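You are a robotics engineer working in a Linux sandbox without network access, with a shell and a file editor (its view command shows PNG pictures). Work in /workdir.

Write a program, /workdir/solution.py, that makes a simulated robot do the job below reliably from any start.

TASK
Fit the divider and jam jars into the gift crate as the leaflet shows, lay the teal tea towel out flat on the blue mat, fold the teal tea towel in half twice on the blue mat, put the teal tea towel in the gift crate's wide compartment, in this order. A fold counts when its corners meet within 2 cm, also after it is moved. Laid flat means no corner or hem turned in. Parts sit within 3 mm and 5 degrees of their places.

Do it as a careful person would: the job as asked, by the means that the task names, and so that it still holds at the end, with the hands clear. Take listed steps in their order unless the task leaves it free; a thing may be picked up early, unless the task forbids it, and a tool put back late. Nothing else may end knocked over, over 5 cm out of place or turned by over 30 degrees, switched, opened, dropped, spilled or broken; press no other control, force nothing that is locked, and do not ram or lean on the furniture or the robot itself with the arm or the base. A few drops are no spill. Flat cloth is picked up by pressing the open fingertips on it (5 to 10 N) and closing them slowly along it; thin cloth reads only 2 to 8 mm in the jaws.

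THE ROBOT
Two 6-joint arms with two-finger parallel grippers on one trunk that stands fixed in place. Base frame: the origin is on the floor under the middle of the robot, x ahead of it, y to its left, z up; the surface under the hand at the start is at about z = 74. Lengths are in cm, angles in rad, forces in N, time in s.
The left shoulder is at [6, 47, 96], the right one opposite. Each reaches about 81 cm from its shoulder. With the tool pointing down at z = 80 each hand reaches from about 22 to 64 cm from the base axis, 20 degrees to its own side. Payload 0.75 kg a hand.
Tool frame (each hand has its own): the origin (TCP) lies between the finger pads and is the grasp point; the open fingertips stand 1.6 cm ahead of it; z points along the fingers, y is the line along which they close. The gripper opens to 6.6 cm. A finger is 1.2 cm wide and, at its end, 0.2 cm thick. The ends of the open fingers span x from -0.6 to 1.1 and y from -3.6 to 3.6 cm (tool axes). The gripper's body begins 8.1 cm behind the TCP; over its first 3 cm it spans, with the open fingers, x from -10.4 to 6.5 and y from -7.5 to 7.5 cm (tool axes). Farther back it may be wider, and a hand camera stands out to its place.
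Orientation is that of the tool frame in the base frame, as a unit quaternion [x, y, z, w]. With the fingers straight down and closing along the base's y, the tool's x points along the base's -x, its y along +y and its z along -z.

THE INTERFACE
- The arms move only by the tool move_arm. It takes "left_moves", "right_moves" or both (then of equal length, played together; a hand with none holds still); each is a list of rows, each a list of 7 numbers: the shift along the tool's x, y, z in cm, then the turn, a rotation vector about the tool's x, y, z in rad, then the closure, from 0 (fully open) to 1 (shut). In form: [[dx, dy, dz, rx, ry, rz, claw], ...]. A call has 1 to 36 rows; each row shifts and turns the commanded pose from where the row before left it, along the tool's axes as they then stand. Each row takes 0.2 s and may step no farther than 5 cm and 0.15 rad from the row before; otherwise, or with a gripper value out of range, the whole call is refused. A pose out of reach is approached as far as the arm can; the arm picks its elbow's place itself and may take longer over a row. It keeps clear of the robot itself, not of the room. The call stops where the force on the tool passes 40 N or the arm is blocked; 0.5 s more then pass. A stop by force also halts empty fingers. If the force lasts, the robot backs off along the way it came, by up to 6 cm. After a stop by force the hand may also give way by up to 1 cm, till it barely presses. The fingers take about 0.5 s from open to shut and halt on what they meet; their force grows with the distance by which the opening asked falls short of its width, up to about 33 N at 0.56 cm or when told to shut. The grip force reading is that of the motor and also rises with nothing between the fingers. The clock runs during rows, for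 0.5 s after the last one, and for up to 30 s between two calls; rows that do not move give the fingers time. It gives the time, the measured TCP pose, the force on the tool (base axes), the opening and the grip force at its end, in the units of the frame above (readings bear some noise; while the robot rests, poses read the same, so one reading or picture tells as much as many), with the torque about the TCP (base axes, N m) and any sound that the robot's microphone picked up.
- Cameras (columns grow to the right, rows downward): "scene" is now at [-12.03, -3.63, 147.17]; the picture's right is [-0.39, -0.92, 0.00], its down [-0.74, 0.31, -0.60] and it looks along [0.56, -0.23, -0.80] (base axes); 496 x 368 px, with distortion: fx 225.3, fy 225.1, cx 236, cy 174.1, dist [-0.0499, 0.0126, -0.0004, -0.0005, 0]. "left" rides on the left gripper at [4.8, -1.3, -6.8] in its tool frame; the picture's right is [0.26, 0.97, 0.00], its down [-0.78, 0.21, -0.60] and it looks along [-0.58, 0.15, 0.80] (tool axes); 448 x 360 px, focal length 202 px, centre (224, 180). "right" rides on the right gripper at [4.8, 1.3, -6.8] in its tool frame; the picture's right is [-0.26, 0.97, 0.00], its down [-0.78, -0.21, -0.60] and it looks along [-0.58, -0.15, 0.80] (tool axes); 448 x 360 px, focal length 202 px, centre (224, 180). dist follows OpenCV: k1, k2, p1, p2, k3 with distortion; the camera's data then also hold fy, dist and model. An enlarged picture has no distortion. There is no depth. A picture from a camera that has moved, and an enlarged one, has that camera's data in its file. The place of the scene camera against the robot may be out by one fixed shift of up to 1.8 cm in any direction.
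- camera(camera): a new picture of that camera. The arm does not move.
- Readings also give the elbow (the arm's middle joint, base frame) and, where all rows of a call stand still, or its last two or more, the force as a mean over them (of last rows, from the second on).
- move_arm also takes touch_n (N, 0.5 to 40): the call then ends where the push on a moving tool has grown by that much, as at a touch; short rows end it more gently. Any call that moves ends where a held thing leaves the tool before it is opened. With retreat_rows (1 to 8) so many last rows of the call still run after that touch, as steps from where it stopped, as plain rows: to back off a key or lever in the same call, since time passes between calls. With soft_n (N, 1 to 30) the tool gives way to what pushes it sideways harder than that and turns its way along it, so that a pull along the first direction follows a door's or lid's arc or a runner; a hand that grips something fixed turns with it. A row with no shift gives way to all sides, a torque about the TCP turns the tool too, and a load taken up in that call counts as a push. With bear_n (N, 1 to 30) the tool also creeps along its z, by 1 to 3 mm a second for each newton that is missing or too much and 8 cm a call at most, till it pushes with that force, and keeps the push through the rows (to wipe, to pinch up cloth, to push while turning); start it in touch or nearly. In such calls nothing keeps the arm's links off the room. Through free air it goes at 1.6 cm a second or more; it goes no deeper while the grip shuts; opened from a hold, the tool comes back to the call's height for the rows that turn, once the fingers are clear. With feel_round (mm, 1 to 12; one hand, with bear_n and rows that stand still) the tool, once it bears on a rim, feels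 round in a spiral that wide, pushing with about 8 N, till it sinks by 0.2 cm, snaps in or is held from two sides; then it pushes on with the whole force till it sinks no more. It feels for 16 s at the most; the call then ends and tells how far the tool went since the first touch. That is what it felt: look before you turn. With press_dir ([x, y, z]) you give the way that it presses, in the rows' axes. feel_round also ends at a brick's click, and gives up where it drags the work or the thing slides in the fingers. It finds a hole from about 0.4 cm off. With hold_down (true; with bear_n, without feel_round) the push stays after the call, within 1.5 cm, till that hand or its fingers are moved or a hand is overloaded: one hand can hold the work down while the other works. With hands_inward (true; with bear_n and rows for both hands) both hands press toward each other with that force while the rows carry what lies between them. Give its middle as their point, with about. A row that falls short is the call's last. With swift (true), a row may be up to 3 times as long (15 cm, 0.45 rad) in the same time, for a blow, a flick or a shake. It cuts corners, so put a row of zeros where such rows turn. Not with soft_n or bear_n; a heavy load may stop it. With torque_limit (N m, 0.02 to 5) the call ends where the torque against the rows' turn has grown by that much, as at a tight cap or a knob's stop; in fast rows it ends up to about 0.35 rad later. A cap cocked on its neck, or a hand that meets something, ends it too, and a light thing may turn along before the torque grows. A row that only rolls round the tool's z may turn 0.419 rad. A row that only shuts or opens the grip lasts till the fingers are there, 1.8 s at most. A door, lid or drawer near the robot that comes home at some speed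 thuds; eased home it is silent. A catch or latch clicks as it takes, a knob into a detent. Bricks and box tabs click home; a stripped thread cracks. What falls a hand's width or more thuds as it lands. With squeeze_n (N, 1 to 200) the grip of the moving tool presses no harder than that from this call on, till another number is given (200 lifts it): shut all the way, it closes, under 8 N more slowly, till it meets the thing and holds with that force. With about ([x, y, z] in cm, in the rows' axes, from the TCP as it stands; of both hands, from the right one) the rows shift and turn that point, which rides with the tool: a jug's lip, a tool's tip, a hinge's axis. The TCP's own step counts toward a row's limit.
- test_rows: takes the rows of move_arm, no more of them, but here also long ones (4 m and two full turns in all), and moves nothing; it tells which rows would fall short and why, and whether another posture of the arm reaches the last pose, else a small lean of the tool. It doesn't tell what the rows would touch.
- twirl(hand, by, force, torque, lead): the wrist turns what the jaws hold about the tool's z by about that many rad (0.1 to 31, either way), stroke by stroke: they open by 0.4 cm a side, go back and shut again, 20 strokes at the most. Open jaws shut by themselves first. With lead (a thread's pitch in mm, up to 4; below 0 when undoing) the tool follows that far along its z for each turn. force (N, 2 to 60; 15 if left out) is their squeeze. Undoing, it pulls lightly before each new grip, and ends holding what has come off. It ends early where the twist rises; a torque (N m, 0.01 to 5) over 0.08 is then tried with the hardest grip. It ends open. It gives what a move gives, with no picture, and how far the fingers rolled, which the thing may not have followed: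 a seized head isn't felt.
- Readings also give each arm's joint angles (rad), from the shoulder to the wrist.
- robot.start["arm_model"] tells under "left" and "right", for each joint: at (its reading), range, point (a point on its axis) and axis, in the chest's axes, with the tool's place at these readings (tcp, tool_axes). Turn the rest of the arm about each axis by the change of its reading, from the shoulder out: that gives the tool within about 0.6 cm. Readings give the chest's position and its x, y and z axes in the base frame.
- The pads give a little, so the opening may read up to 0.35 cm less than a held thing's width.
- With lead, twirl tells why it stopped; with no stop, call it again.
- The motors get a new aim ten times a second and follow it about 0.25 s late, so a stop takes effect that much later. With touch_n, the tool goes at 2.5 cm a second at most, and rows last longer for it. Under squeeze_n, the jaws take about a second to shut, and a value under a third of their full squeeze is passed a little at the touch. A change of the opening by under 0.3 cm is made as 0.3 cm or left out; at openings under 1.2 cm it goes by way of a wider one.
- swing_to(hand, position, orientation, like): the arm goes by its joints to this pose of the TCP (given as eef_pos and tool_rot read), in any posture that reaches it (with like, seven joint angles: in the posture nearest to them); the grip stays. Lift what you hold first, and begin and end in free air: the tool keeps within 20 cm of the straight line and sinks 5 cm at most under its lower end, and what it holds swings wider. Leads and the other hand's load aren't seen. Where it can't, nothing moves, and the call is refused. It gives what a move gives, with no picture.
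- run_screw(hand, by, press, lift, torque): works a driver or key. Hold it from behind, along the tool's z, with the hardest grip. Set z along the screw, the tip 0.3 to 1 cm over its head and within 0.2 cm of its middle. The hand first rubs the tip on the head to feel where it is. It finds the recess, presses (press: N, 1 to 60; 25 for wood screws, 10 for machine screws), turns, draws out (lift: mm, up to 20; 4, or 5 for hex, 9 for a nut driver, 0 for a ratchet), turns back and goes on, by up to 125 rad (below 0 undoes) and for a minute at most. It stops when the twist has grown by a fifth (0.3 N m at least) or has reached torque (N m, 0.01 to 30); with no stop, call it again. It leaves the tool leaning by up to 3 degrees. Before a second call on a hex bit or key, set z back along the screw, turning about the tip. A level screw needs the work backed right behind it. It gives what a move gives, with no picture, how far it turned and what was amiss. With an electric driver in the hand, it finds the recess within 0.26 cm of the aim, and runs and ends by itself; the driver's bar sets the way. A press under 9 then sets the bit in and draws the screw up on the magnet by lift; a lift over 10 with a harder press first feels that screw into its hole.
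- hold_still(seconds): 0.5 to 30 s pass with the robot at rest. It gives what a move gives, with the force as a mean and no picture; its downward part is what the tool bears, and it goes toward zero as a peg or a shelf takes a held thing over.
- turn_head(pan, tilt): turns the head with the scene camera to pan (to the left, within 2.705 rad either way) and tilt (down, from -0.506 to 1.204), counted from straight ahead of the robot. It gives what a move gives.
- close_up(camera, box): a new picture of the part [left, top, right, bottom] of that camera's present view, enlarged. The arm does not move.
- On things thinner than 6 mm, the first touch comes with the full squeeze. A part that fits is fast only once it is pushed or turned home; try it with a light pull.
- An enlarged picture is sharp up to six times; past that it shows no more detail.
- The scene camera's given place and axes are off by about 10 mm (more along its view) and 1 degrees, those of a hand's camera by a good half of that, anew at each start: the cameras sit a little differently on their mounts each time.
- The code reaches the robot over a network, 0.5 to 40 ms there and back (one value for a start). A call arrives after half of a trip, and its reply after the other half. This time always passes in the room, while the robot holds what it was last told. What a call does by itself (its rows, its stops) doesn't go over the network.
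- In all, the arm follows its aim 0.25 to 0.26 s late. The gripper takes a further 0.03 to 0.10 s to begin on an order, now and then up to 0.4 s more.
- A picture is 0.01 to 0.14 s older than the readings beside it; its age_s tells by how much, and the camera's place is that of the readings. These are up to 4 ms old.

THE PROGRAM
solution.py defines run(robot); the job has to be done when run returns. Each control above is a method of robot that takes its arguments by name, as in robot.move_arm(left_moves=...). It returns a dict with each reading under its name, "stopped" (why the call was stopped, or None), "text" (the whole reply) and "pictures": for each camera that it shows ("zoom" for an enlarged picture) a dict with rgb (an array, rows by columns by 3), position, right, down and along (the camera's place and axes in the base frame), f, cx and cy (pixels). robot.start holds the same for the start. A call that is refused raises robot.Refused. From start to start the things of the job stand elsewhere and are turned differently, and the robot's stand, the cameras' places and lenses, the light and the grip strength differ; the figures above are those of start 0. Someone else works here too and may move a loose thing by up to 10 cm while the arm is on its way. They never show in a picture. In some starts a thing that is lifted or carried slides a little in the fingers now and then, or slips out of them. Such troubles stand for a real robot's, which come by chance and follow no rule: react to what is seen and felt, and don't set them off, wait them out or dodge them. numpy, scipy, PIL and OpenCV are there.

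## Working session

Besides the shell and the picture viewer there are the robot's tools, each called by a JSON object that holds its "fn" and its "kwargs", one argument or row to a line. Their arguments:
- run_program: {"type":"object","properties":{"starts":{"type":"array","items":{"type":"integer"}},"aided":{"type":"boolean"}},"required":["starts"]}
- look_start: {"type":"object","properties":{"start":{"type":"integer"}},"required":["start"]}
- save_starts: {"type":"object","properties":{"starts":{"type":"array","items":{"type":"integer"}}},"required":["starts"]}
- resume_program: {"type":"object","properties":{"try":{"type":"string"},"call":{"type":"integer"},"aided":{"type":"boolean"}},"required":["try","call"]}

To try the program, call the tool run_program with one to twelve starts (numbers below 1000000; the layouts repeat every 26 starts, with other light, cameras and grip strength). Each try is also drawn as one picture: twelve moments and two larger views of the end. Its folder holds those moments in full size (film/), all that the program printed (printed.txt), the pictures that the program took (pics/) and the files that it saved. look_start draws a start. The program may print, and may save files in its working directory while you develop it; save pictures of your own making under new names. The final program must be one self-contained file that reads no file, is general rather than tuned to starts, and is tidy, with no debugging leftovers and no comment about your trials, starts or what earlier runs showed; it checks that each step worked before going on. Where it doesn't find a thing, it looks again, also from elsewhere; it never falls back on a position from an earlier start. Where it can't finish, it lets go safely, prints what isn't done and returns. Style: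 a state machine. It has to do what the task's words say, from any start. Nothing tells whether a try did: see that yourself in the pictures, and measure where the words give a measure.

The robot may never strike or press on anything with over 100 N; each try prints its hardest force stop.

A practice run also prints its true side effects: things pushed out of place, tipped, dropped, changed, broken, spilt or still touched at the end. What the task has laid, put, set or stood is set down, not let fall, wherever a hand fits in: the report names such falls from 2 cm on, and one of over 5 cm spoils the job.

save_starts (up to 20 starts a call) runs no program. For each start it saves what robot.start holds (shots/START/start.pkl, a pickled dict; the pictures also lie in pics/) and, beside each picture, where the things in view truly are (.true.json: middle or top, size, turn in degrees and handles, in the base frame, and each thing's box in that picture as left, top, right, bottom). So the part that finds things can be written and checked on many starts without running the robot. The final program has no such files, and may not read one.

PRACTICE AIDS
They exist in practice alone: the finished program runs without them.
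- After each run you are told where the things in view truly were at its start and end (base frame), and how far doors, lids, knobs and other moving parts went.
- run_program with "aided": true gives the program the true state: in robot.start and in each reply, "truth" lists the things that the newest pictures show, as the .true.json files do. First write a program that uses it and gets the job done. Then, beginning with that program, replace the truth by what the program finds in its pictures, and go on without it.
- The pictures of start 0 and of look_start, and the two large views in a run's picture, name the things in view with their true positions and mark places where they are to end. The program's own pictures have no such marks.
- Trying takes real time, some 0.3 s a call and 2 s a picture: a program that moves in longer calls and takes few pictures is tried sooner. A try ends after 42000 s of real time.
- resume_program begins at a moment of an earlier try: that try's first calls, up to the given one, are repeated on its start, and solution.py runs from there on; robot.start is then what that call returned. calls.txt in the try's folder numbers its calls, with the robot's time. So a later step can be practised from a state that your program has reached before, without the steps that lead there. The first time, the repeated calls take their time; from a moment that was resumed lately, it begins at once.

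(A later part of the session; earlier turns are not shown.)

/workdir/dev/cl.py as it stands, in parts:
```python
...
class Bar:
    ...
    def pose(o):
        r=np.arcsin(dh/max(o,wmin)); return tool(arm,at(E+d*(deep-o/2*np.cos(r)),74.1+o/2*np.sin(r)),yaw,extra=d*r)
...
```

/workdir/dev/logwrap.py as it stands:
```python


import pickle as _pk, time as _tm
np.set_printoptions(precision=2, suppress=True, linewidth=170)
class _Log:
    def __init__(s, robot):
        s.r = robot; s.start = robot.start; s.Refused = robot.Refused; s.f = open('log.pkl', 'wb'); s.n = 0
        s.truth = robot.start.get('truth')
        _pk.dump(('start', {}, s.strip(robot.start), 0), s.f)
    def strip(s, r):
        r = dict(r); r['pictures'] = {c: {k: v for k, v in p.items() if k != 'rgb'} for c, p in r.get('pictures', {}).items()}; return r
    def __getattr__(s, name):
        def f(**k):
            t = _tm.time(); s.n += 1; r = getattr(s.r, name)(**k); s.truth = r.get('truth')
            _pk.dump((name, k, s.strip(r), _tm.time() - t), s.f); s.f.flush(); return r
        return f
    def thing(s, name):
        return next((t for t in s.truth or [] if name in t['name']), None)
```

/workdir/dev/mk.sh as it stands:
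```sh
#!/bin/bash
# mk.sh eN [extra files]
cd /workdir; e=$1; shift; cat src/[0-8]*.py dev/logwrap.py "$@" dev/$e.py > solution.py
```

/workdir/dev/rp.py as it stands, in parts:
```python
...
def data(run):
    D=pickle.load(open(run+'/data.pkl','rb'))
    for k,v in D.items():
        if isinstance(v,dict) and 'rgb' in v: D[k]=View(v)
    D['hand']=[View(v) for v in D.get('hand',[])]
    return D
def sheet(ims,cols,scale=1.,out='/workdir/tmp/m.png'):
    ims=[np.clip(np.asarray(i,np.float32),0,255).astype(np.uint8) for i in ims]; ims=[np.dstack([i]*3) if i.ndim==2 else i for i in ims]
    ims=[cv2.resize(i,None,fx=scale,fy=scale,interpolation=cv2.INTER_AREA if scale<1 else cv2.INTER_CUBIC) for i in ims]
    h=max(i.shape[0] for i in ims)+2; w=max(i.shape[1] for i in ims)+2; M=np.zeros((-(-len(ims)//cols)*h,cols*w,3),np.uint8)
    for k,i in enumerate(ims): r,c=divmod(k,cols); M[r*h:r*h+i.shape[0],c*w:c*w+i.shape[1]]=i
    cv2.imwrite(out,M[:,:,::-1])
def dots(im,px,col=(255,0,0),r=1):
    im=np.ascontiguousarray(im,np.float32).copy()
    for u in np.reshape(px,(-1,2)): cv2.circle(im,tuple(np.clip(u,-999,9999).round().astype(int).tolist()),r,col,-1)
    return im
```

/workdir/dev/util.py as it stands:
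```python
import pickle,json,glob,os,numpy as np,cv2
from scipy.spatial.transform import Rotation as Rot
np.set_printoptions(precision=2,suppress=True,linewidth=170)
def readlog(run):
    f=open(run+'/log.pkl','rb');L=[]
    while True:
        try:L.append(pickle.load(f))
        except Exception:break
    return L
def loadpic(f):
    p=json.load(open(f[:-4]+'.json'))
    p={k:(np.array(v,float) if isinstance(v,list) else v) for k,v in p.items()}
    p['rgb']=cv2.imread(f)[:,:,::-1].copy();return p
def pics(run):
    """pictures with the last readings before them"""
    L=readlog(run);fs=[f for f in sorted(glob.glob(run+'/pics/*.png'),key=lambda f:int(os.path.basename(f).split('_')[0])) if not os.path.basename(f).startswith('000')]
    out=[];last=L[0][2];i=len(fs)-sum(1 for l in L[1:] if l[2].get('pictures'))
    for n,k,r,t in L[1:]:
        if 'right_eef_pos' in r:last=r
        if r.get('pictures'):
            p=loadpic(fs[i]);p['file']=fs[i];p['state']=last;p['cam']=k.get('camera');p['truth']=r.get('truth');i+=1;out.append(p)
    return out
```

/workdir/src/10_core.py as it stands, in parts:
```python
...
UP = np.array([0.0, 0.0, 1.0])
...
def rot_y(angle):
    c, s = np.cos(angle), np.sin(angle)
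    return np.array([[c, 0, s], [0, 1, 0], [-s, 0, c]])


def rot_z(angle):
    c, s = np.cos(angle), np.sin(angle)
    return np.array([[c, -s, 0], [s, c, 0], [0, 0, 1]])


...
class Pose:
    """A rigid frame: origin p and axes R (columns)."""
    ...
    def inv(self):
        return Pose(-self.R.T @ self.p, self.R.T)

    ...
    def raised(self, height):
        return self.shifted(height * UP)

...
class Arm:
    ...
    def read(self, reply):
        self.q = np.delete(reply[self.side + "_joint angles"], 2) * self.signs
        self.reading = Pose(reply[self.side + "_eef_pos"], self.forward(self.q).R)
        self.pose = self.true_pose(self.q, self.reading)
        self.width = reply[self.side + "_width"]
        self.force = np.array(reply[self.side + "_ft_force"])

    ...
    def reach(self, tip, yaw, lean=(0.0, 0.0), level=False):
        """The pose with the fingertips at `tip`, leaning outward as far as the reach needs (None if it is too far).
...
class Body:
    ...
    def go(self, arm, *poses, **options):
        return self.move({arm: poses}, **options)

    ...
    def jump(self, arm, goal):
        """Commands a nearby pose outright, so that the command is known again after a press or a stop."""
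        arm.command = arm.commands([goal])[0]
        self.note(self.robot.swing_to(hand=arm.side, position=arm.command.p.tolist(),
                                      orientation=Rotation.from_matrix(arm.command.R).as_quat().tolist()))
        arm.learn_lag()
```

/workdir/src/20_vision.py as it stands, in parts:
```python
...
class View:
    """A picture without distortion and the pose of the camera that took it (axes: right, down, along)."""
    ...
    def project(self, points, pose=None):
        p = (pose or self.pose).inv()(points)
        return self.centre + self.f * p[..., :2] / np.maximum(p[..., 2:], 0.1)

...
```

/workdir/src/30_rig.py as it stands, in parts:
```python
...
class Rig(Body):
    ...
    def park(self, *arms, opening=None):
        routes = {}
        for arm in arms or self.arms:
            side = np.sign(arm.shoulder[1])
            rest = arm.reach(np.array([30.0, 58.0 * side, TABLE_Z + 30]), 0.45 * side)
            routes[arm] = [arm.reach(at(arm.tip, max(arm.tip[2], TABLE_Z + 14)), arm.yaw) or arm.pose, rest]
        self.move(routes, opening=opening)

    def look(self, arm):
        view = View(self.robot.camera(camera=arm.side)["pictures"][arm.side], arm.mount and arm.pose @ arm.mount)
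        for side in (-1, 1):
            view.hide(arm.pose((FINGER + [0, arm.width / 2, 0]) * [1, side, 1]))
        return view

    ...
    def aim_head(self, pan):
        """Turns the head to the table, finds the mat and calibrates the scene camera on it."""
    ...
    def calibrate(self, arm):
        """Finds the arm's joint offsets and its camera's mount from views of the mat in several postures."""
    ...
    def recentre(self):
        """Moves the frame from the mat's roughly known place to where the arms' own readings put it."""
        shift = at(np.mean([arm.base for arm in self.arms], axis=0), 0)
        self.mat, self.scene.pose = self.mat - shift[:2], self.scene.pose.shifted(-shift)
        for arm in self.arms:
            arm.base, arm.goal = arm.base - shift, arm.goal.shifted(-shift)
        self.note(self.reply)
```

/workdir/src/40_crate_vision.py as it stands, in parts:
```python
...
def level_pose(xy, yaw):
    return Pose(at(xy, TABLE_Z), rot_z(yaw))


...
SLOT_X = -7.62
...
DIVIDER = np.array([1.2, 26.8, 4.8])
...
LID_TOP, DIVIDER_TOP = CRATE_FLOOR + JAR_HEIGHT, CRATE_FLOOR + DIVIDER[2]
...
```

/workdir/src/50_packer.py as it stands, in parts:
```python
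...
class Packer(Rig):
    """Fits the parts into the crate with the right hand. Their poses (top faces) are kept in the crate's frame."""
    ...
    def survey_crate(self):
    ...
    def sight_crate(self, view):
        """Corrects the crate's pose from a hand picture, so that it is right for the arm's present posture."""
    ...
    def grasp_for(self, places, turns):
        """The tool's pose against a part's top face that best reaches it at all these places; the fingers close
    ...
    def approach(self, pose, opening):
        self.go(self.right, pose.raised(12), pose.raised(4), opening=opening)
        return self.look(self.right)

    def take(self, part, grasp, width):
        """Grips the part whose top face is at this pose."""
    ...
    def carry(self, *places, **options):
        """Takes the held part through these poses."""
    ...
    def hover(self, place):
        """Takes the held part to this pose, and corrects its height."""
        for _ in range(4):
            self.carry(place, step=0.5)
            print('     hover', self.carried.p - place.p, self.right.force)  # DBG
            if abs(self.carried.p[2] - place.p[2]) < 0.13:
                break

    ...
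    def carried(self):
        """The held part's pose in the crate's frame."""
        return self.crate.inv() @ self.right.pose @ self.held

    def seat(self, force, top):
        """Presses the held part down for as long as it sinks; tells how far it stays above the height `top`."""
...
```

{"fn": "run_program", "kwargs": {
  "starts": [4003,0,209]
}}

```text
start 4003: the program ran to its end; ended at 288 s after 147 calls; force stops 0; side effects: none; picture: runs/085_start4003/film.png
truly, at the start (base frame, cm): crate divider middle [42.4, -44.3, 77.0], turned -66.0 degrees; strawberry jam jar middle [51.3, -53.2, 78.0], turned -66.0 degrees; quince jam jar middle [52.6, -45.5, 78.0], turned -66.0 degrees; gooseberry jam jar middle [43.1, -56.9, 78.0], turned -66.0 degrees; rhubarb jam jar middle [36.5, -52.8, 78.0], turned -66.0 degrees; blackberry jam jar middle [44.6, -49.2, 78.0], turned -66.0 degrees; teal tea towel middle [43.6, 19.4, 75.5], its own corners [[57.0, 7.0, 74.1], [64.3, 22.5, 74.1], [24.9, 14.0, 74.1], [35.2, 6.5, 74.1]], 37% lying open; blue mat top [45.0, -7.0, 74.0], turned -90.0 degrees; gift crate's wide compartment top [44.9, -49.8, 74.6], turned -66.0 degrees; gift crate middle [43.4, -46.6, 76.1], turned -66.0 degrees
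truly, at the end (base frame, cm): crate divider middle [39.1, -42.1, 78.8], turned -68.0 degrees; strawberry jam jar middle [48.2, -52.8, 78.0], turned -69.0 degrees; quince jam jar middle [49.9, -45.2, 78.0], turned -69.0 degrees; gooseberry jam jar middle [39.8, -56.0, 78.0], turned -69.0 degrees; rhubarb jam jar middle [33.4, -51.6, 78.0], turned -69.0 degrees; blackberry jam jar middle [41.6, -48.3, 78.0], turned -69.0 degrees; teal tea towel middle [43.6, 19.4, 75.5], its own corners [[57.0, 7.0, 74.1], [64.3, 22.5, 74.1], [24.9, 14.0, 74.1], [35.2, 6.5, 74.1]], 37% lying open; blue mat top [45.0, -7.0, 74.0], turned -90.0 degrees; gift crate's wide compartment top [41.9, -49.0, 74.6], turned -69.0 degrees; gift crate middle [40.6, -45.7, 76.1], turned -69.0 degrees; jam gift leaflet middle [77.3, -23.0, 87.3], turned -90.0 degrees
cal 9 0.32 cal 9 0.31    crate 1.00 [ 0.06 -0.09 -0.06]
   take 1.11 [ 0.06  0.07 -0.02] None
slide 0 0 moved [-0.02  0.05] [0.34 0.09 3.4 ] [-0.01 -0.09  1.8 ] [-6.7 -0.9  2.6] left 0.01 [0.05 0.15] 
slide 0.17 0 moved [ 0.09 -0.09] [ 0.51 -0.01  3.29] [0.07 0.26 1.74] [-11.9   1.8   8.1] left 1.74 [0.08 0.26] 
slide -0.17 0 moved [-0.01 -0.07] [0.25 0.11 3.41] [-0.04 -0.09  1.73] [-9.  -2.2  9.2] left 1.73 [-0.05 -0.08] 
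slide 0 0.012 moved [ 0.09 -0.54] [0.36 0.1  3.38] [ 0.05 -0.16  1.77] [-7.8 -1.5  4.2] left 1.75 [ 0.06 -0.15] 
slide 0 -0.012 moved [-0.03 -0.17] [0.54 0.19 3.32] [0.03 0.2  1.76] [-7.9 -0.5  8.7] left 1.75 [0.03 0.2 ] 
feel 0 0 moved [-0.01 -0.26] [0.14 0.09 3.3 ] [0.08 0.51 1.66] [-12.7  -7.4  11.4] left 1.67 [0.05 0.51] felt
feel 0.17 0 moved [-0.13 -0.04] [0.49 0.06 3.31] [0.53 0.17 2.19] [ 3.3  0.2 11.2] left 2.19 [0.52 0.15] felt
feel -0.17 0 moved [-0.37 -0.02] [ 0.27 -0.09  3.33] [ 0.26 -0.39  2.21] [10.3 -2.5 14.7] left 2.26 [ 0.25 -0.39] felt
feel 0 0.012 moved [-1.06  0.42] [ 0.01 -0.02  3.21] [-0.1  -0.04  2.1 ] [ 0.  -0.5  2.8] left 2.10 [-0.02  0.14] stopped in row 4 (right hand): it sank and bears a
feel 0 -0.012 moved [-0.67  0.92] [0.39 0.05 3.24] [0.49 0.14 2.08] [-4.9 -0.6  7.6] left 2.08 [0.49 0.15] felt

start 0: the program ran to its end; ended at 230 s after 148 calls; force stops 0; side effects: none; picture: runs/085_start0/film.png
truly, at the start (base frame, cm): crate divider middle [51.5, -46.5, 77.0], turned 170.0 degrees; strawberry jam jar middle [39.1, -49.0, 78.0], turned 170.0 degrees; quince jam jar middle [44.8, -54.3, 78.0], turned 170.0 degrees; gooseberry jam jar middle [40.6, -40.1, 78.0], turned 170.0 degrees; rhubarb jam jar middle [47.7, -37.0, 78.0], turned 170.0 degrees; blackberry jam jar middle [46.2, -45.6, 78.0], turned 170.0 degrees; teal tea towel middle [45.3, 19.8, 75.5], its own corners [[56.1, 5.2, 74.1], [66.2, 19.0, 74.1], [25.9, 18.1, 74.1], [34.6, 8.8, 74.1]], 37% lying open; blue mat top [45.0, -7.0, 74.0], turned -90.0 degrees; gift crate's wide compartment top [45.5, -45.5, 74.6], turned 170.0 degrees; gift crate middle [49.0, -46.1, 76.1], turned 170.0 degrees
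truly, at the end (base frame, cm): crate divider middle [55.1, -45.8, 78.8], turned 170.0 degrees; strawberry jam jar middle [41.0, -47.8, 78.0], turned 169.0 degrees; quince jam jar middle [46.6, -53.3, 78.0], turned 169.0 degrees; gooseberry jam jar middle [42.7, -39.0, 78.0], turned 169.0 degrees; rhubarb jam jar middle [50.0, -35.9, 78.0], turned 169.0 degrees; blackberry jam jar middle [48.3, -44.6, 78.0], turned 169.0 degrees; teal tea towel middle [45.3, 19.8, 75.5], its own corners [[56.1, 5.2, 74.1], [66.2, 19.0, 74.1], [25.9, 18.1, 74.1], [34.6, 8.8, 74.1]], 37% lying open; blue mat top [45.0, -7.0, 74.0], turned -90.0 degrees; gift crate middle [51.1, -45.1, 76.1], turned 169.0 degrees; jam gift leaflet middle [78.0, -15.4, 87.3], turned -90.0 degrees
cal 9 0.25 cal 9 0.26    crate 1.00 [-0.   -0.04 -0.05]
   take 1.12 [ 0.06 -0.06 -0.01] None
slide 0 0 moved [ 0.01 -0.02] [ 0.3  -0.01  3.2 ] [-0.65 -0.06  3.15] [13.7 -0.7  9.3] left 3.14 [-0.67 -0.07] 
slide 0.17 0 moved [0. 0.] [ 0.5  -0.02  3.01] [-0.38 -0.01  0.76] [12.  -0.5 -1.4] left -0.01 [-0.53 -0.09] 
slide -0.17 0 moved [ 0.4  -0.01] [0.15 0.1  3.35] [-0.58  0.01  2.62] [10.7 -0.8  9.5] left 2.61 [-0.55 -0.  ] 
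slide 0 0.012 moved [-0.2   0.05] [0.21 0.16 3.24] [-0.27 -0.07  1.75] [ 4.7 -0.6  8.9] left 1.75 [-0.28 -0.08] 
slide 0 -0.012 moved [-0.2  0.1] [0.38 0.04 3.22] [-0.32  0.05  1.78] [10.1 -0.3  9.5] left 1.78 [-0.33  0.04] 
feel 0 0 moved [-0.12  0.08] [0.05 0.08 3.3 ] [-0.11  0.03  1.86] [0.8 0.3 6.5] left 1.83 [-0.13  0.03] 
feel 0.17 0 moved [-0.48  0.09] [0.3  0.19 3.32] [-0.13 -0.12  1.79] [ 0.3 -0.7  9.7] left 1.79 [-0.14 -0.12] 
feel -0.17 0 moved [-0.47  0.11] [-0.15  0.07  3.23] [-1.01  0.29  1.83] [0.7 0.6 4.9] left 1.81 [-1.05  0.28] stopped in row 4 (right hand): it sank and bears a
feel 0 0.012 moved [0.88 0.17] [0.11 0.01 3.25] [-0.98 -0.17  1.71] [0.7 0.5 1.3] left 1.67 [-1.03 -0.16] stopped in row 4 (right hand): it sank and bears a
feel 0 -0.012 moved [1.27 0.26] [0.   0.03 3.34] [-0.37 -0.06  2.13] [-1.1 -0.8  8.2] left 2.12 [-0.4  -0.07]

start 209: the program ran to its end; ended at 251 s after 139 calls; force stops 0; side effects: none; picture: runs/085_start209/film.png
truly, at the start (base frame, cm): crate divider middle [37.8, -46.5, 77.0], turned -14.0 degrees; strawberry jam jar middle [50.3, -44.9, 78.0], turned -14.0 degrees; quince jam jar middle [45.0, -39.2, 78.0], turned -14.0 degrees; gooseberry jam jar middle [48.2, -53.7, 78.0], turned -14.0 degrees; rhubarb jam jar middle [40.8, -56.3, 78.0], turned -14.0 degrees; blackberry jam jar middle [42.9, -47.8, 78.0], turned -14.0 degrees; teal tea towel middle [44.0, 20.8, 75.5], its own corners [[54.7, 6.0, 74.1], [65.0, 19.7, 74.1], [24.6, 19.6, 74.1], [32.3, 9.9, 74.1]], 37% lying open; blue mat top [45.0, -7.0, 74.0], turned -90.0 degrees; gift crate's wide compartment top [43.7, -47.9, 74.6], turned -14.0 degrees; gift crate middle [40.2, -47.1, 76.1], turned -14.0 degrees
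truly, at the end (base frame, cm): crate divider middle [36.7, -46.0, 78.8], turned -16.0 degrees; strawberry jam jar middle [51.7, -45.1, 78.0], turned -16.0 degrees; quince jam jar middle [46.6, -39.2, 78.0], turned -16.0 degrees; gooseberry jam jar middle [49.3, -53.8, 78.0], turned -16.0 degrees; rhubarb jam jar middle [41.8, -56.1, 78.0], turned -16.0 degrees; blackberry jam jar middle [44.3, -47.7, 78.0], turned -16.0 degrees; teal tea towel middle [44.0, 20.8, 75.5], its own corners [[54.7, 6.0, 74.1], [65.0, 19.7, 74.1], [24.6, 19.6, 74.1], [32.3, 9.9, 74.1]], 37% lying open; blue mat top [45.0, -7.0, 74.0], turned -90.0 degrees; gift crate's wide compartment top [45.0, -47.9, 74.6], turned -16.0 degrees; gift crate middle [41.6, -46.9, 76.1], turned -16.0 degrees
cal 9 0.56 cal 9 0.77    crate 1.00 [ 0.23 -0.12 -0.19]
   take 1.1 [ 0.03 -0.06 -0.04] None
slide 0 0 moved [-0.01 -0.01] [ 0.41 -0.04  3.35] [-0.09 -0.04  0.72] [-2.9  0.9  4.3] left -0.15 [0.11 0.03] 
slide 0.17 0 moved [ 0.2  -0.16] [0.66 0.07 3.26] [0.56 0.14 3.  ] [-7.5  0.1 12.6] left 3.00 [0.56 0.14] 
slide -0.17 0 moved [0.06 0.  ] [ 0.11 -0.07  3.34] [-0.04  0.08  1.52] [-2.9  0.7  6.2] left 1.47 [-0.01  0.08] 
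slide 0 0.012 moved [0.07 0.  ] [0.45 0.02 3.42] [0.15 0.13 1.93] [-9.8 -0.6  6.9] left 1.92 [0.16 0.13] 
slide 0 -0.012 moved [ 0.19 -0.02] [ 0.42 -0.15  3.41] [ 0.08 -0.06  1.91] [-10.8   1.4  14.4] left 1.91 [ 0.09 -0.06] 
feel 0 0 moved [0.03 0.01] [-0.06 -0.01  3.39] [0.34 0.12 1.83] [ 8.3 -1.5 12.3] left 1.82 [0.34 0.13] felt
feel 0.17 0 moved [0.34 0.02] [ 0.18 -0.12  3.26] [ 0.54 -0.32  1.81] [4.  1.3 5.5] left 1.79 [ 0.61 -0.3 ] stopped in row 4 (right hand): it sank and bears a
feel -0.17 0 moved [-0.06  0.07] [-0.19  0.01  3.34] [-0.05  0.07  2.31] [ 1.6 -1.   6. ] left 1.79 [-0.06  0.06] 
feel 0 0.012 moved [0.33 0.02] [ 0.07 -0.11  3.34] [0.32 0.07 1.69] [3.7 0.1 4.3] left 1.68 [0.37 0.06] stopped in row 4 (right hand): it sank and bears a
feel 0 -0.012 moved [0.14 0.11] [ 0.12 -0.1   3.37] [ 0.58 -0.22  1.76] [3.2 0.7 4.1] left 1.74 [ 0.65 -0.23] stopped in row 4 (right hand): it sank and bears a
```

```bash
cd /workdir; cat > dev/e49.py <<'E'
def run(robot):
    r=_Log(robot); g=Packer(r); g.park(opening=6.6); g.aim_head(-0.05)
    for a in g.arms: g.calibrate(a); g.park(a)
    g.recentre(); g.survey_crate(); self=g
    arm, slot = self.right, Pose([SLOT_X, 0.0, DIVIDER_TOP]); T=.35; bias=yaw=0
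    P=lambda e,z,tilt:Pose([SLOT_X+.6+e+bias,0,z],rot_z(yaw)@rot_y(tilt))@Pose([-.6,0,DIVIDER[2]])
    grasp = self.grasp_for([self.divider, slot, P(0,3.7,T), P(0,3.7,0)], [0.0])
    self.sight_crate(self.approach(self.crate @ self.divider @ grasp, 3.2))
    self.take(self.crate @ self.divider, grasp, DIVIDER[0] - 0.1)
    self.held = Pose(self.held.p * [1, 0, 1], grasp.R.T)
    self.carry(self.carried.raised(2), step=1.0)
    import builtins; pr=builtins.print; builtins.print=lambda *a,**k:None
    foot=lambda:self.carried([.6,0,-4.8])-[SLOT_X+.6,0,0]
    def tr():
        d,c=r.thing('divider'),next((t for t in r.truth if t['name']=='gift crate'),None)
        return d and c and (level_pose(c['centre'][:2],np.radians(c['yaw'])).inv()(d['centre'])-[SLOT_X,0,3],d['tilt'])
    for b,y in((0,0),(.17,0),(-.17,0),(0,.012),(0,-.012),(0,0)):
        bias,yaw=b,y
        self.hover(P(2.8,3.5,T)); self.divider=self.carried; c0=self.crate; self.sight_crate(self.look(arm)); moved=self.crate.p-c0.p
        self.carry(P(1.2,3.65,T),P(-.35,3.75,T),step=.3); f0=foot(); F0=arm.force
        path=[P(-.35,z,T) for z in(3.6,3.45,3.35,3.35,3.35,3.35)]+[P(e,3.35,T) for e in np.linspace(-.25,.4,7)]+[P(.4-.3*t,3.35,T*(1-t)) for t in np.linspace(0,1,9)]+[P(0,3.35,0)]*3
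        st=self.carry(*path,free=False,bear_n=3,press_dir=(arm.command.R.T@-UP).tolist())
        f1=foot(); F=arm.force; left=self.seat(4,DIVIDER_TOP)
        pr(bias,yaw,'moved',moved[:2],f0,F0,f1,F,'left %.2f'%left,foot()[:2],(st or '')[:50],tr())
        if left>.4: break
        self.jump(arm,arm.pose.raised(.5)); bias=yaw=0; self.hover(P(0,2.8,0)); self.hover(P(0,3.7,0)); self.carry(P(0,3.75,T/2),P(2.8,3.75,T/2),step=.4)
E
bash dev/mk.sh e49
```

```text
(no output)
```

{"fn": "run_program", "kwargs": {
  "starts": [4003,0,209],
  "aided": true
}}

```text
start 4003: the program ran to its end; ended at 93 s after 56 calls; force stops 0; side effects: jc divider is still touched; picture: runs/086_start4003/film.png
truly, at the start (base frame, cm): crate divider middle [42.4, -44.3, 77.0], turned -66.0 degrees; strawberry jam jar middle [51.3, -53.2, 78.0], turned -66.0 degrees; quince jam jar middle [52.6, -45.5, 78.0], turned -66.0 degrees; gooseberry jam jar middle [43.1, -56.9, 78.0], turned -66.0 degrees; rhubarb jam jar middle [36.5, -52.8, 78.0], turned -66.0 degrees; blackberry jam jar middle [44.6, -49.2, 78.0], turned -66.0 degrees; teal tea towel middle [43.6, 19.4, 75.5], its own corners [[57.0, 7.0, 74.1], [64.3, 22.5, 74.1], [24.9, 14.0, 74.1], [35.2, 6.5, 74.1]], 37% lying open; blue mat top [45.0, -7.0, 74.0], turned -90.0 degrees; gift crate's wide compartment top [44.9, -49.8, 74.6], turned -66.0 degrees; gift crate middle [43.4, -46.6, 76.1], turned -66.0 degrees
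truly, at the end (base frame, cm): crate divider middle [40.2, -39.6, 77.0], turned -66.0 degrees; strawberry jam jar middle [50.4, -51.3, 78.0], turned -66.0 degrees; quince jam jar middle [51.7, -43.6, 78.0], turned -66.0 degrees; gooseberry jam jar middle [42.3, -55.0, 78.0], turned -66.0 degrees; rhubarb jam jar middle [35.7, -50.8, 78.0], turned -66.0 degrees; blackberry jam jar middle [43.7, -47.2, 78.0], turned -66.0 degrees; teal tea towel middle [43.6, 19.4, 75.5], its own corners [[57.0, 7.0, 74.1], [64.3, 22.5, 74.1], [24.9, 14.0, 74.1], [35.2, 6.5, 74.1]], 37% lying open; blue mat top [45.0, -7.0, 74.0], turned -90.0 degrees; gift crate's wide compartment top [44.0, -47.8, 74.6], turned -66.0 degrees; gift crate middle [42.5, -44.6, 76.1], turned -66.0 degrees; jam gift leaflet middle [77.3, -23.0, 87.3], turned -90.0 degrees
cal 9 0.35 cal 9 0.32    crate 1.00 [ 0.05 -0.07 -0.09]
   take 1.11 [ 0.07 -0.    0.03] None
0 0 moved [-0.05 -0.03] [0.32 0.07 3.52] [15.8 -5.  -4. ] [-0.04  0.08  1.1 ] [4.4 1.7 9.2] left 0.50 [-0.03  0.12]  (array([ 2.12, -0.07,  0.  ]), 0)

start 0: the program ran to its end; ended at 94 s after 56 calls; force stops 0; side effects: jc divider is still touched; picture: runs/086_start0/film.png
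truly, at the start (base frame, cm): crate divider middle [51.5, -46.5, 77.0], turned 170.0 degrees; strawberry jam jar middle [39.1, -49.0, 78.0], turned 170.0 degrees; quince jam jar middle [44.8, -54.3, 78.0], turned 170.0 degrees; gooseberry jam jar middle [40.6, -40.1, 78.0], turned 170.0 degrees; rhubarb jam jar middle [47.7, -37.0, 78.0], turned 170.0 degrees; blackberry jam jar middle [46.2, -45.6, 78.0], turned 170.0 degrees; teal tea towel middle [45.3, 19.8, 75.5], its own corners [[56.1, 5.2, 74.1], [66.2, 19.0, 74.1], [25.9, 18.1, 74.1], [34.6, 8.8, 74.1]], 37% lying open; blue mat top [45.0, -7.0, 74.0], turned -90.0 degrees; gift crate's wide compartment top [45.5, -45.5, 74.6], turned 170.0 degrees; gift crate middle [49.0, -46.1, 76.1], turned 170.0 degrees
truly, at the end (base frame, cm): crate divider middle [56.6, -47.5, 78.8], turned 170.0 degrees; strawberry jam jar middle [39.1, -49.0, 78.0], turned 170.0 degrees; quince jam jar middle [44.8, -54.3, 78.0], turned 170.0 degrees; gooseberry jam jar middle [40.7, -40.1, 78.0], turned 170.0 degrees; rhubarb jam jar middle [47.8, -37.0, 78.0], turned 170.0 degrees; blackberry jam jar middle [46.3, -45.6, 78.0], turned 170.0 degrees; teal tea towel middle [45.3, 19.8, 75.5], its own corners [[56.1, 5.2, 74.1], [66.2, 19.0, 74.1], [25.9, 18.1, 74.1], [34.6, 8.8, 74.1]], 37% lying open; blue mat top [45.0, -7.0, 74.0], turned -90.0 degrees; gift crate's wide compartment top [45.6, -45.5, 74.6], turned 170.0 degrees; gift crate middle [49.1, -46.1, 76.1], turned 170.0 degrees; jam gift leaflet middle [78.0, -15.4, 87.3], turned -90.0 degrees
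cal 9 0.28 cal 9 0.27    crate 0.99 [-0.01 -0.03 -0.07]
   take 1.12 [ 0.05 -0.02 -0.01] None
0 0 moved [0.06 0.04] [-0.33 -0.01  3.82] [-14.4  -0.1   0.3] [-0.18  0.09  2.32] [ 1.3 -0.5  8.4] left 1.72 [-0.19  0.09]  (array([-0.01,  0.08,  1.8 ]), 6)

start 209: the program ran to its end; ended at 232 s after 130 calls; force stops 0; side effects: jc divider is still touched; picture: runs/086_start209/film.png
truly, at the start (base frame, cm): crate divider middle [37.8, -46.5, 77.0], turned -14.0 degrees; strawberry jam jar middle [50.3, -44.9, 78.0], turned -14.0 degrees; quince jam jar middle [45.0, -39.2, 78.0], turned -14.0 degrees; gooseberry jam jar middle [48.2, -53.7, 78.0], turned -14.0 degrees; rhubarb jam jar middle [40.8, -56.3, 78.0], turned -14.0 degrees; blackberry jam jar middle [42.9, -47.8, 78.0], turned -14.0 degrees; teal tea towel middle [44.0, 20.8, 75.5], its own corners [[54.7, 6.0, 74.1], [65.0, 19.7, 74.1], [24.6, 19.6, 74.1], [32.3, 9.9, 74.1]], 37% lying open; blue mat top [45.0, -7.0, 74.0], turned -90.0 degrees; gift crate's wide compartment top [43.7, -47.9, 74.6], turned -14.0 degrees; gift crate middle [40.2, -47.1, 76.1], turned -14.0 degrees
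truly, at the end (base frame, cm): crate divider middle [39.2, -48.4, 80.0], turned -2.0 degrees; strawberry jam jar middle [55.7, -44.6, 78.0], turned -2.0 degrees; quince jam jar middle [49.4, -40.1, 78.0], turned -2.0 degrees; gooseberry jam jar middle [55.3, -53.6, 78.0], turned -3.0 degrees; rhubarb jam jar middle [48.6, -57.7, 78.0], turned -3.0 degrees; blackberry jam jar middle [49.1, -48.8, 78.0], turned -3.0 degrees; teal tea towel middle [44.0, 20.8, 75.5], its own corners [[54.7, 6.0, 74.1], [65.0, 19.7, 74.1], [24.6, 19.6, 74.1], [32.3, 9.9, 74.1]], 37% lying open; blue mat top [45.0, -7.0, 74.0], turned -90.0 degrees; gift crate's wide compartment top [49.8, -48.9, 74.6], turned -2.0 degrees; gift crate middle [46.3, -48.8, 76.1], turned -2.0 degrees
cal 9 0.55 cal 9 0.65    crate 0.99 [ 0.28 -0.17 -0.04]
   take 1.1 [ 0.02 -0.09  0.03] None
0 0 moved [-0.1  -0.02] [-0.36 -0.    3.71] [12.8  0.5 -6.6] [ 0.15 -0.01  2.21] [10.6  2.1 -5.8] left -0.07 [ 0.37 -0.03]  (array([ 0.13, -0.12,  0.  ]), 0)
0.17 0 moved [ 0.95 -0.32] [-0.02 -0.01  3.66] [11.4 -0.9 -5.7] [0.5  0.09 2.24] [ 9.4 -1.1 -5.5] left -0.07 [0.71 0.08]  (array([ 0.11, -0.14,  0.  ]), 0)
-0.17 0 moved [ 0.79 -0.24] [-0.26  0.06  3.74] [12.  -0.9 -6.3] [0.1  0.06 2.17] [11.7 -0.6 -7. ] left -0.06 [0.34 0.16]  (array([ 0.06, -0.19,  0.  ]), 1)
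0 0.012 moved [ 0.66 -0.25] [-0.08  0.02  3.89] [12.1  2.2 -3.8] [0.37 0.03 2.21] [ 9.2  1.8 -3.7] left -0.04 [ 0.59 -0.03]  (array([ 0.09, -0.09,  0.1 ]), 1)
0 -0.012 moved [ 0.75 -0.28] [-0.1   0.1   3.72] [12.1  1.5 -4.9] [ 0.36 -0.03  2.16] [ 7.9  1.5 -3.3] left -0.10 [ 0.57 -0.08]  (array([ 0.1 , -0.16,  0.  ]), 1)
0 0 moved [ 0.9  -0.28] [-0.21  0.13  3.72] [13.1  1.2 -4.5] [0.24 0.03 2.13] [ 9.3  2.6 -3.9] left -0.11 [ 0.51 -0.08]  (array([ 0.02, -0.07,  0.  ]), 1)
```

```bash
cd /workdir; cat > dev/e50.py <<'E'
def pack(v): return dict(rgb=v.rgb.astype(np.uint8),f=v.f,cx=v.centre[0],cy=v.centre[1],position=v.pose.p,right=v.pose.R[:,0],down=v.pose.R[:,1],along=v.pose.R[:,2])
def run(robot):
    r=_Log(robot); g=Packer(r); g.park(opening=6.6); g.aim_head(-0.05); D={'hand':[],'tags':[]}
    for a in g.arms: g.calibrate(a); g.park(a)
    g.recentre(); g.survey_crate(); R=g.right
    for s in(1,-1):
      for x,y,z,yaw in((-7.6,5,7,1.57),(-10,8,7,.9),(-7.6,10,7,1.57)):
        P=R.reach(g.crate([x,s*y,z]),g.crate.yaw+s*yaw)
        if P is None: continue
        g.go(R,P.raised(6),P,opening=3); v=g.look(R); g.sight_crate(v)
        c=v.project(g.crate([-7.6,s*13.2,3.])); c=np.clip(c,[45,36],[448-45,360-36]); z=View(r.close_up(camera='right',box=[int(k) for k in(c[0]-45,c[1]-36,c[0]+45,c[1]+36)])['pictures']['zoom'],v.pose)
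        D['hand'].append(pack(z)); D['tags'].append((s,g.crate.p,g.crate.R)); g.go(R,P.raised(6))
    _pk.dump(D,open('data.pkl','wb'))
E
bash dev/mk.sh e50
```

```text
(no output)
```

{"fn": "run_program", "kwargs": {
  "starts": [0]
}}

```text
start 0: the program ran to its end; ended at 99 s after 69 calls; force stops 0; side effects: none; picture: runs/087_start0/film.png
truly, at the start (base frame, cm): crate divider middle [51.5, -46.5, 77.0], turned 170.0 degrees; strawberry jam jar middle [39.1, -49.0, 78.0], turned 170.0 degrees; quince jam jar middle [44.8, -54.3, 78.0], turned 170.0 degrees; gooseberry jam jar middle [40.6, -40.1, 78.0], turned 170.0 degrees; rhubarb jam jar middle [47.7, -37.0, 78.0], turned 170.0 degrees; blackberry jam jar middle [46.2, -45.6, 78.0], turned 170.0 degrees; teal tea towel middle [45.3, 19.8, 75.5], its own corners [[56.1, 5.2, 74.1], [66.2, 19.0, 74.1], [25.9, 18.1, 74.1], [34.6, 8.8, 74.1]], 37% lying open; blue mat top [45.0, -7.0, 74.0], turned -90.0 degrees; gift crate's wide compartment top [45.5, -45.5, 74.6], turned 170.0 degrees; gift crate middle [49.0, -46.1, 76.1], turned 170.0 degrees
truly, at the end (base frame, cm): crate divider middle [51.5, -46.5, 77.0], turned 170.0 degrees; strawberry jam jar middle [39.1, -49.0, 78.0], turned 170.0 degrees; quince jam jar middle [44.8, -54.3, 78.0], turned 170.0 degrees; gooseberry jam jar middle [40.6, -40.1, 78.0], turned 170.0 degrees; rhubarb jam jar middle [47.7, -37.0, 78.0], turned 170.0 degrees; blackberry jam jar middle [46.2, -45.6, 78.0], turned 170.0 degrees; teal tea towel middle [45.3, 19.8, 75.5], its own corners [[56.1, 5.2, 74.1], [66.2, 19.0, 74.1], [25.9, 18.1, 74.1], [34.6, 8.8, 74.1]], 37% lying open; blue mat top [45.0, -7.0, 74.0], turned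 -90.0 degrees; gift crate middle [49.0, -46.1, 76.1], turned 170.0 degrees; jam gift leaflet middle [78.0, -15.4, 87.3], turned -90.0 degrees
cal 9 0.28 cal 9 0.24    crate 0.99 [-0.   -0.04 -0.04]
   crate 0.98 [ 0.01 -0.03  0.  ]
   crate 0.99 [-0.02  0.04 -0.02]
   crate 0.98 [-0.02  0.01 -0.05]
   crate 1.00 [ 0.03 -0.02  0.08]
   crate 0.99 [ 0.01  0.01 -0.02]
```

```bash
cd /workdir; cat > tmp/v.py <<'E'
exec(open('/workdir/dev/rp.py').read())
D=data('runs/087_start0'); ims=[]
for v,(s,p,R) in zip(D['hand'],D['tags']):
    C=Pose(p,R); im=v.rgb.copy()
    for x in(-8.29,-6.95):
        im=dots(im,v.project(C([[x,s*y,3.6] for y in(13.5,13,12.5)])),(255,0,0),2); im=dots(im,v.project(C([[x,s*13.5,z] for z in(.6,4.2)])),(0,0,255),2)
    ims.append(im)
sheet(ims,3,1.4)
E
python3 tmp/v.py
```

```text
(no output)
```

View /workdir/tmp/m.png

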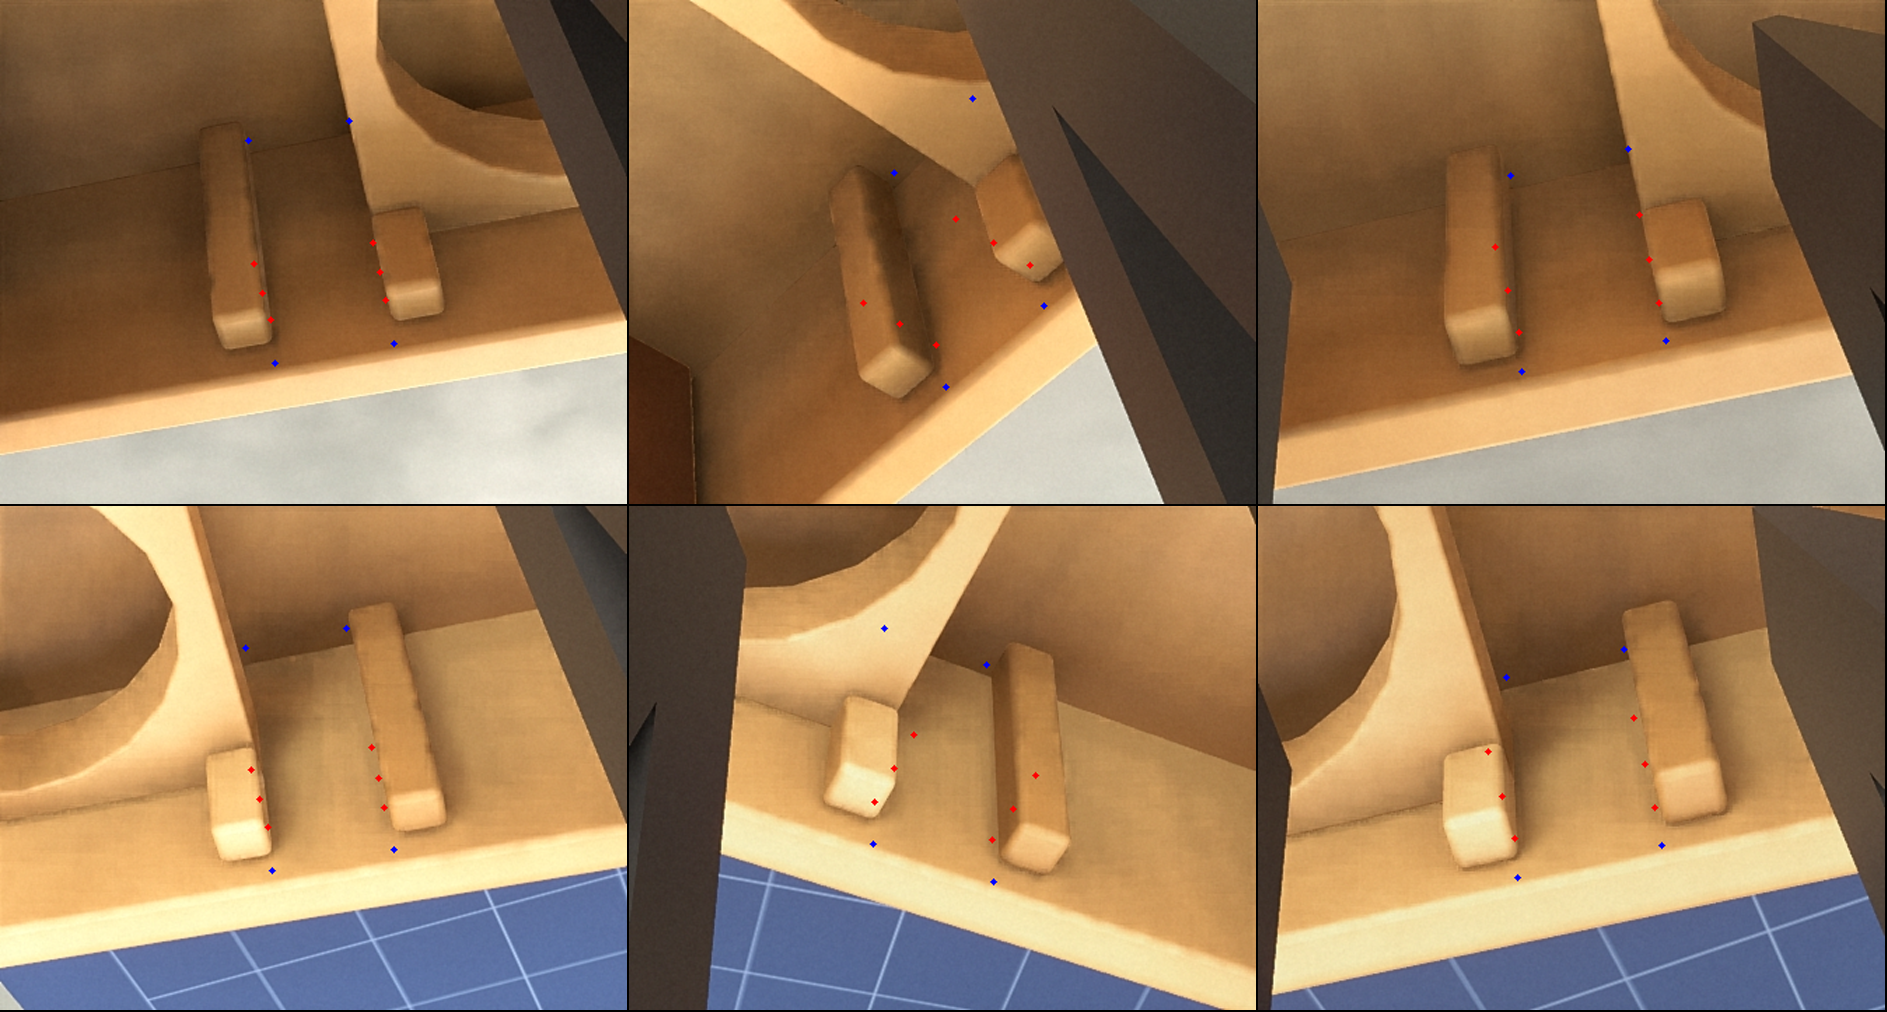

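```bash
cd /workdir; python3 - <<'E'
s=open('dev/e49.py').read()
a=s.index("        self.hover(P(2.8,3.5,T))")
s=s[:a].replace("T=.35","T=.42").replace("P=lambda e,z,tilt:Pose([SLOT_X+.6+e+bias,0,z],rot_z(yaw)@rot_y(tilt))@Pose([-.6,0,DIVIDER[2]])","P=lambda e,z,tilt:Pose([SLOT_X+.6+e+bias,0,z],rot_z(yaw)@rot_y(tilt))@Pose([-.6,0,DIVIDER[2]])")+'''        self.hover(P(2.8,3.75,T)); self.divider=self.carried; c0=self.crate; self.sight_crate(self.look(arm)); moved=self.crate.p-c0.p
        self.carry(P(1.4,3.85,T),P(-.3,3.9,T),step=.3); f0=foot(); F0=arm.force[0]
        self.carry(P(-.25,3.6,T),P(0,3.45,T),P(.35,3.4,T),step=.15,free=False); f1=foot(); F1=arm.force
        self.carry(P(.45,3.35,0),step=.5,free=False); f2=foot(); F2=arm.force
        self.carry(P(.4,2.8,0),P(.1,2.2,0),step=.2,free=False); f3=foot(); F3=arm.force; left=self.seat(4,DIVIDER_TOP)
        pr(bias,yaw,'moved',moved[:2],f0,f1,F1.round(),f2,F2.round(),f3,F3.round(),'left %.2f'%left,tr())
        if left>.4: break
        self.jump(arm,arm.pose.raised(.5)); bias=yaw=0; self.hover(P(0,2.8,0)); self.hover(P(0,3.9,0)); self.carry(P(.1,3.9,0)@Pose([-.6,0,-4.8],rot_y(-.4))@Pose([.6,0,4.8]),step=.5); self.carry(P(3.2,3.9,0)@Pose([-.6,0,-4.8],rot_y(-.4))@Pose([.6,0,4.8]),step=.4); self.carry(P(3.2,3,0),step=1)
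'''
open('dev/e49.py','w').write(s)
E
bash dev/mk.sh e49
```

```text
(no output)
```

{"fn": "run_program", "kwargs": {
  "starts": [4003,0,209],
  "aided": true
}}

```text
start 4003: the program ran to its end; ended at 95 s after 58 calls; force stops 0; side effects: jc divider is still touched; picture: runs/088_start4003/film.png
truly, at the start (base frame, cm): crate divider middle [42.4, -44.3, 77.0], turned -66.0 degrees; strawberry jam jar middle [51.3, -53.2, 78.0], turned -66.0 degrees; quince jam jar middle [52.6, -45.5, 78.0], turned -66.0 degrees; gooseberry jam jar middle [43.1, -56.9, 78.0], turned -66.0 degrees; rhubarb jam jar middle [36.5, -52.8, 78.0], turned -66.0 degrees; blackberry jam jar middle [44.6, -49.2, 78.0], turned -66.0 degrees; teal tea towel middle [43.6, 19.4, 75.5], its own corners [[57.0, 7.0, 74.1], [64.3, 22.5, 74.1], [24.9, 14.0, 74.1], [35.2, 6.5, 74.1]], 37% lying open; blue mat top [45.0, -7.0, 74.0], turned -90.0 degrees; gift crate's wide compartment top [44.9, -49.8, 74.6], turned -66.0 degrees; gift crate middle [43.4, -46.6, 76.1], turned -66.0 degrees
truly, at the end (base frame, cm): crate divider middle [40.5, -39.7, 78.8], turned -66.0 degrees; strawberry jam jar middle [51.3, -53.2, 78.0], turned -66.0 degrees; quince jam jar middle [52.6, -45.5, 78.0], turned -66.0 degrees; gooseberry jam jar middle [43.1, -56.9, 78.0], turned -66.0 degrees; rhubarb jam jar middle [36.5, -52.7, 78.0], turned -66.0 degrees; blackberry jam jar middle [44.6, -49.1, 78.0], turned -66.0 degrees; teal tea towel middle [43.6, 19.4, 75.5], its own corners [[57.0, 7.0, 74.1], [64.3, 22.5, 74.1], [24.9, 14.0, 74.1], [35.2, 6.5, 74.1]], 37% lying open; blue mat top [45.0, -7.0, 74.0], turned -90.0 degrees; gift crate's wide compartment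 top [44.9, -49.8, 74.6], turned -66.0 degrees; gift crate middle [43.4, -46.6, 76.1], turned -66.0 degrees; jam gift leaflet middle [77.3, -23.0, 87.3], turned -90.0 degrees
cal 9 0.36 cal 9 0.22    crate 0.99 [ 0.03 -0.09 -0.1 ]
   take 1.11 [0.07 0.15 0.01] None
0 0 moved [-0.04 -0.03] [ 0.16 -0.01  3.68] [0.13 0.02 3.51] [-15.   1.   4.] [ 0.11 -0.15  3.24] [ 9.  1. -6.] [0.12 0.08 2.42] [ 5. -0.  6.] left 1.76 (array([0.14, 0.16, 1.8 ]), 8)

start 0: the program ran to its end; ended at 98 s after 59 calls; force stops 0; side effects: jc divider is still touched; picture: runs/088_start0/film.png
truly, at the start (base frame, cm): crate divider middle [51.5, -46.5, 77.0], turned 170.0 degrees; strawberry jam jar middle [39.1, -49.0, 78.0], turned 170.0 degrees; quince jam jar middle [44.8, -54.3, 78.0], turned 170.0 degrees; gooseberry jam jar middle [40.6, -40.1, 78.0], turned 170.0 degrees; rhubarb jam jar middle [47.7, -37.0, 78.0], turned 170.0 degrees; blackberry jam jar middle [46.2, -45.6, 78.0], turned 170.0 degrees; teal tea towel middle [45.3, 19.8, 75.5], its own corners [[56.1, 5.2, 74.1], [66.2, 19.0, 74.1], [25.9, 18.1, 74.1], [34.6, 8.8, 74.1]], 37% lying open; blue mat top [45.0, -7.0, 74.0], turned -90.0 degrees; gift crate's wide compartment top [45.5, -45.5, 74.6], turned 170.0 degrees; gift crate middle [49.0, -46.1, 76.1], turned 170.0 degrees
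truly, at the end (base frame, cm): crate divider middle [56.5, -47.5, 78.8], turned 170.0 degrees; strawberry jam jar middle [39.1, -49.0, 78.0], turned 170.0 degrees; quince jam jar middle [44.8, -54.3, 78.0], turned 170.0 degrees; gooseberry jam jar middle [40.6, -40.1, 78.0], turned 170.0 degrees; rhubarb jam jar middle [47.7, -37.0, 78.0], turned 170.0 degrees; blackberry jam jar middle [46.1, -45.6, 78.0], turned 171.0 degrees; teal tea towel middle [45.3, 19.8, 75.5], its own corners [[56.1, 5.2, 74.1], [66.2, 19.0, 74.1], [25.9, 18.1, 74.1], [34.6, 8.8, 74.1]], 37% lying open; blue mat top [45.0, -7.0, 74.0], turned -90.0 degrees; gift crate's wide compartment top [45.5, -45.5, 74.6], turned 170.0 degrees; gift crate middle [49.0, -46.1, 76.1], turned 170.0 degrees; jam gift leaflet middle [78.0, -15.4, 87.3], turned -90.0 degrees
cal 9 0.35 cal 9 0.32    crate 1.00 [-0.04 -0.02 -0.04]
   take 1.12 [ 0.02 -0.01 -0.11] None
0 0 moved [ 0.05 -0.02] [-0.19 -0.06  3.81] [-0.01 -0.05  3.66] [18. -0. -5.] [ 0.05 -0.05  3.84] [-16.   2.   4.] [-0.04  0.06  2.42] [-23.   1.   5.] left 1.81 (array([-0.01,  0.08,  1.8 ]), 6)

start 209: the program ran to its end; ended at 100 s after 59 calls; force stops 0; side effects: jc divider is still touched; picture: runs/088_start209/film.png
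truly, at the start (base frame, cm): crate divider middle [37.8, -46.5, 77.0], turned -14.0 degrees; strawberry jam jar middle [50.3, -44.9, 78.0], turned -14.0 degrees; quince jam jar middle [45.0, -39.2, 78.0], turned -14.0 degrees; gooseberry jam jar middle [48.2, -53.7, 78.0], turned -14.0 degrees; rhubarb jam jar middle [40.8, -56.3, 78.0], turned -14.0 degrees; blackberry jam jar middle [42.9, -47.8, 78.0], turned -14.0 degrees; teal tea towel middle [44.0, 20.8, 75.5], its own corners [[54.7, 6.0, 74.1], [65.0, 19.7, 74.1], [24.6, 19.6, 74.1], [32.3, 9.9, 74.1]], 37% lying open; blue mat top [45.0, -7.0, 74.0], turned -90.0 degrees; gift crate's wide compartment top [43.7, -47.9, 74.6], turned -14.0 degrees; gift crate middle [40.2, -47.1, 76.1], turned -14.0 degrees
truly, at the end (base frame, cm): crate divider middle [33.0, -45.3, 78.8], turned -13.0 degrees; strawberry jam jar middle [50.3, -44.9, 78.0], turned -14.0 degrees; quince jam jar middle [45.0, -39.2, 78.0], turned -14.0 degrees; gooseberry jam jar middle [48.2, -53.7, 78.0], turned -14.0 degrees; rhubarb jam jar middle [40.8, -56.3, 78.0], turned -14.0 degrees; blackberry jam jar middle [42.9, -47.8, 78.0], turned -13.0 degrees; teal tea towel middle [44.0, 20.8, 75.5], its own corners [[54.7, 6.0, 74.1], [65.0, 19.7, 74.1], [24.6, 19.6, 74.1], [32.3, 9.9, 74.1]], 37% lying open; blue mat top [45.0, -7.0, 74.0], turned -90.0 degrees; gift crate's wide compartment top [43.7, -48.0, 74.6], turned -14.0 degrees; gift crate middle [40.2, -47.1, 76.1], turned -14.0 degrees
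cal 9 0.68 cal 9 0.66    crate 1.00 [ 0.33 -0.17 -0.26]
   take 1.1 [-0.12 -0.09 -0.06] None
0 0 moved [-0.12 -0.01] [-0.27 -0.02  3.71] [0.01 0.05 3.48] [-16.   1.   4.] [0.42 0.03 3.45] [11. -0. -5.] [0.27 0.21 2.36] [5. 0. 7.] left 1.52 (array([0.2, 0. , 1.8]), 6)
```

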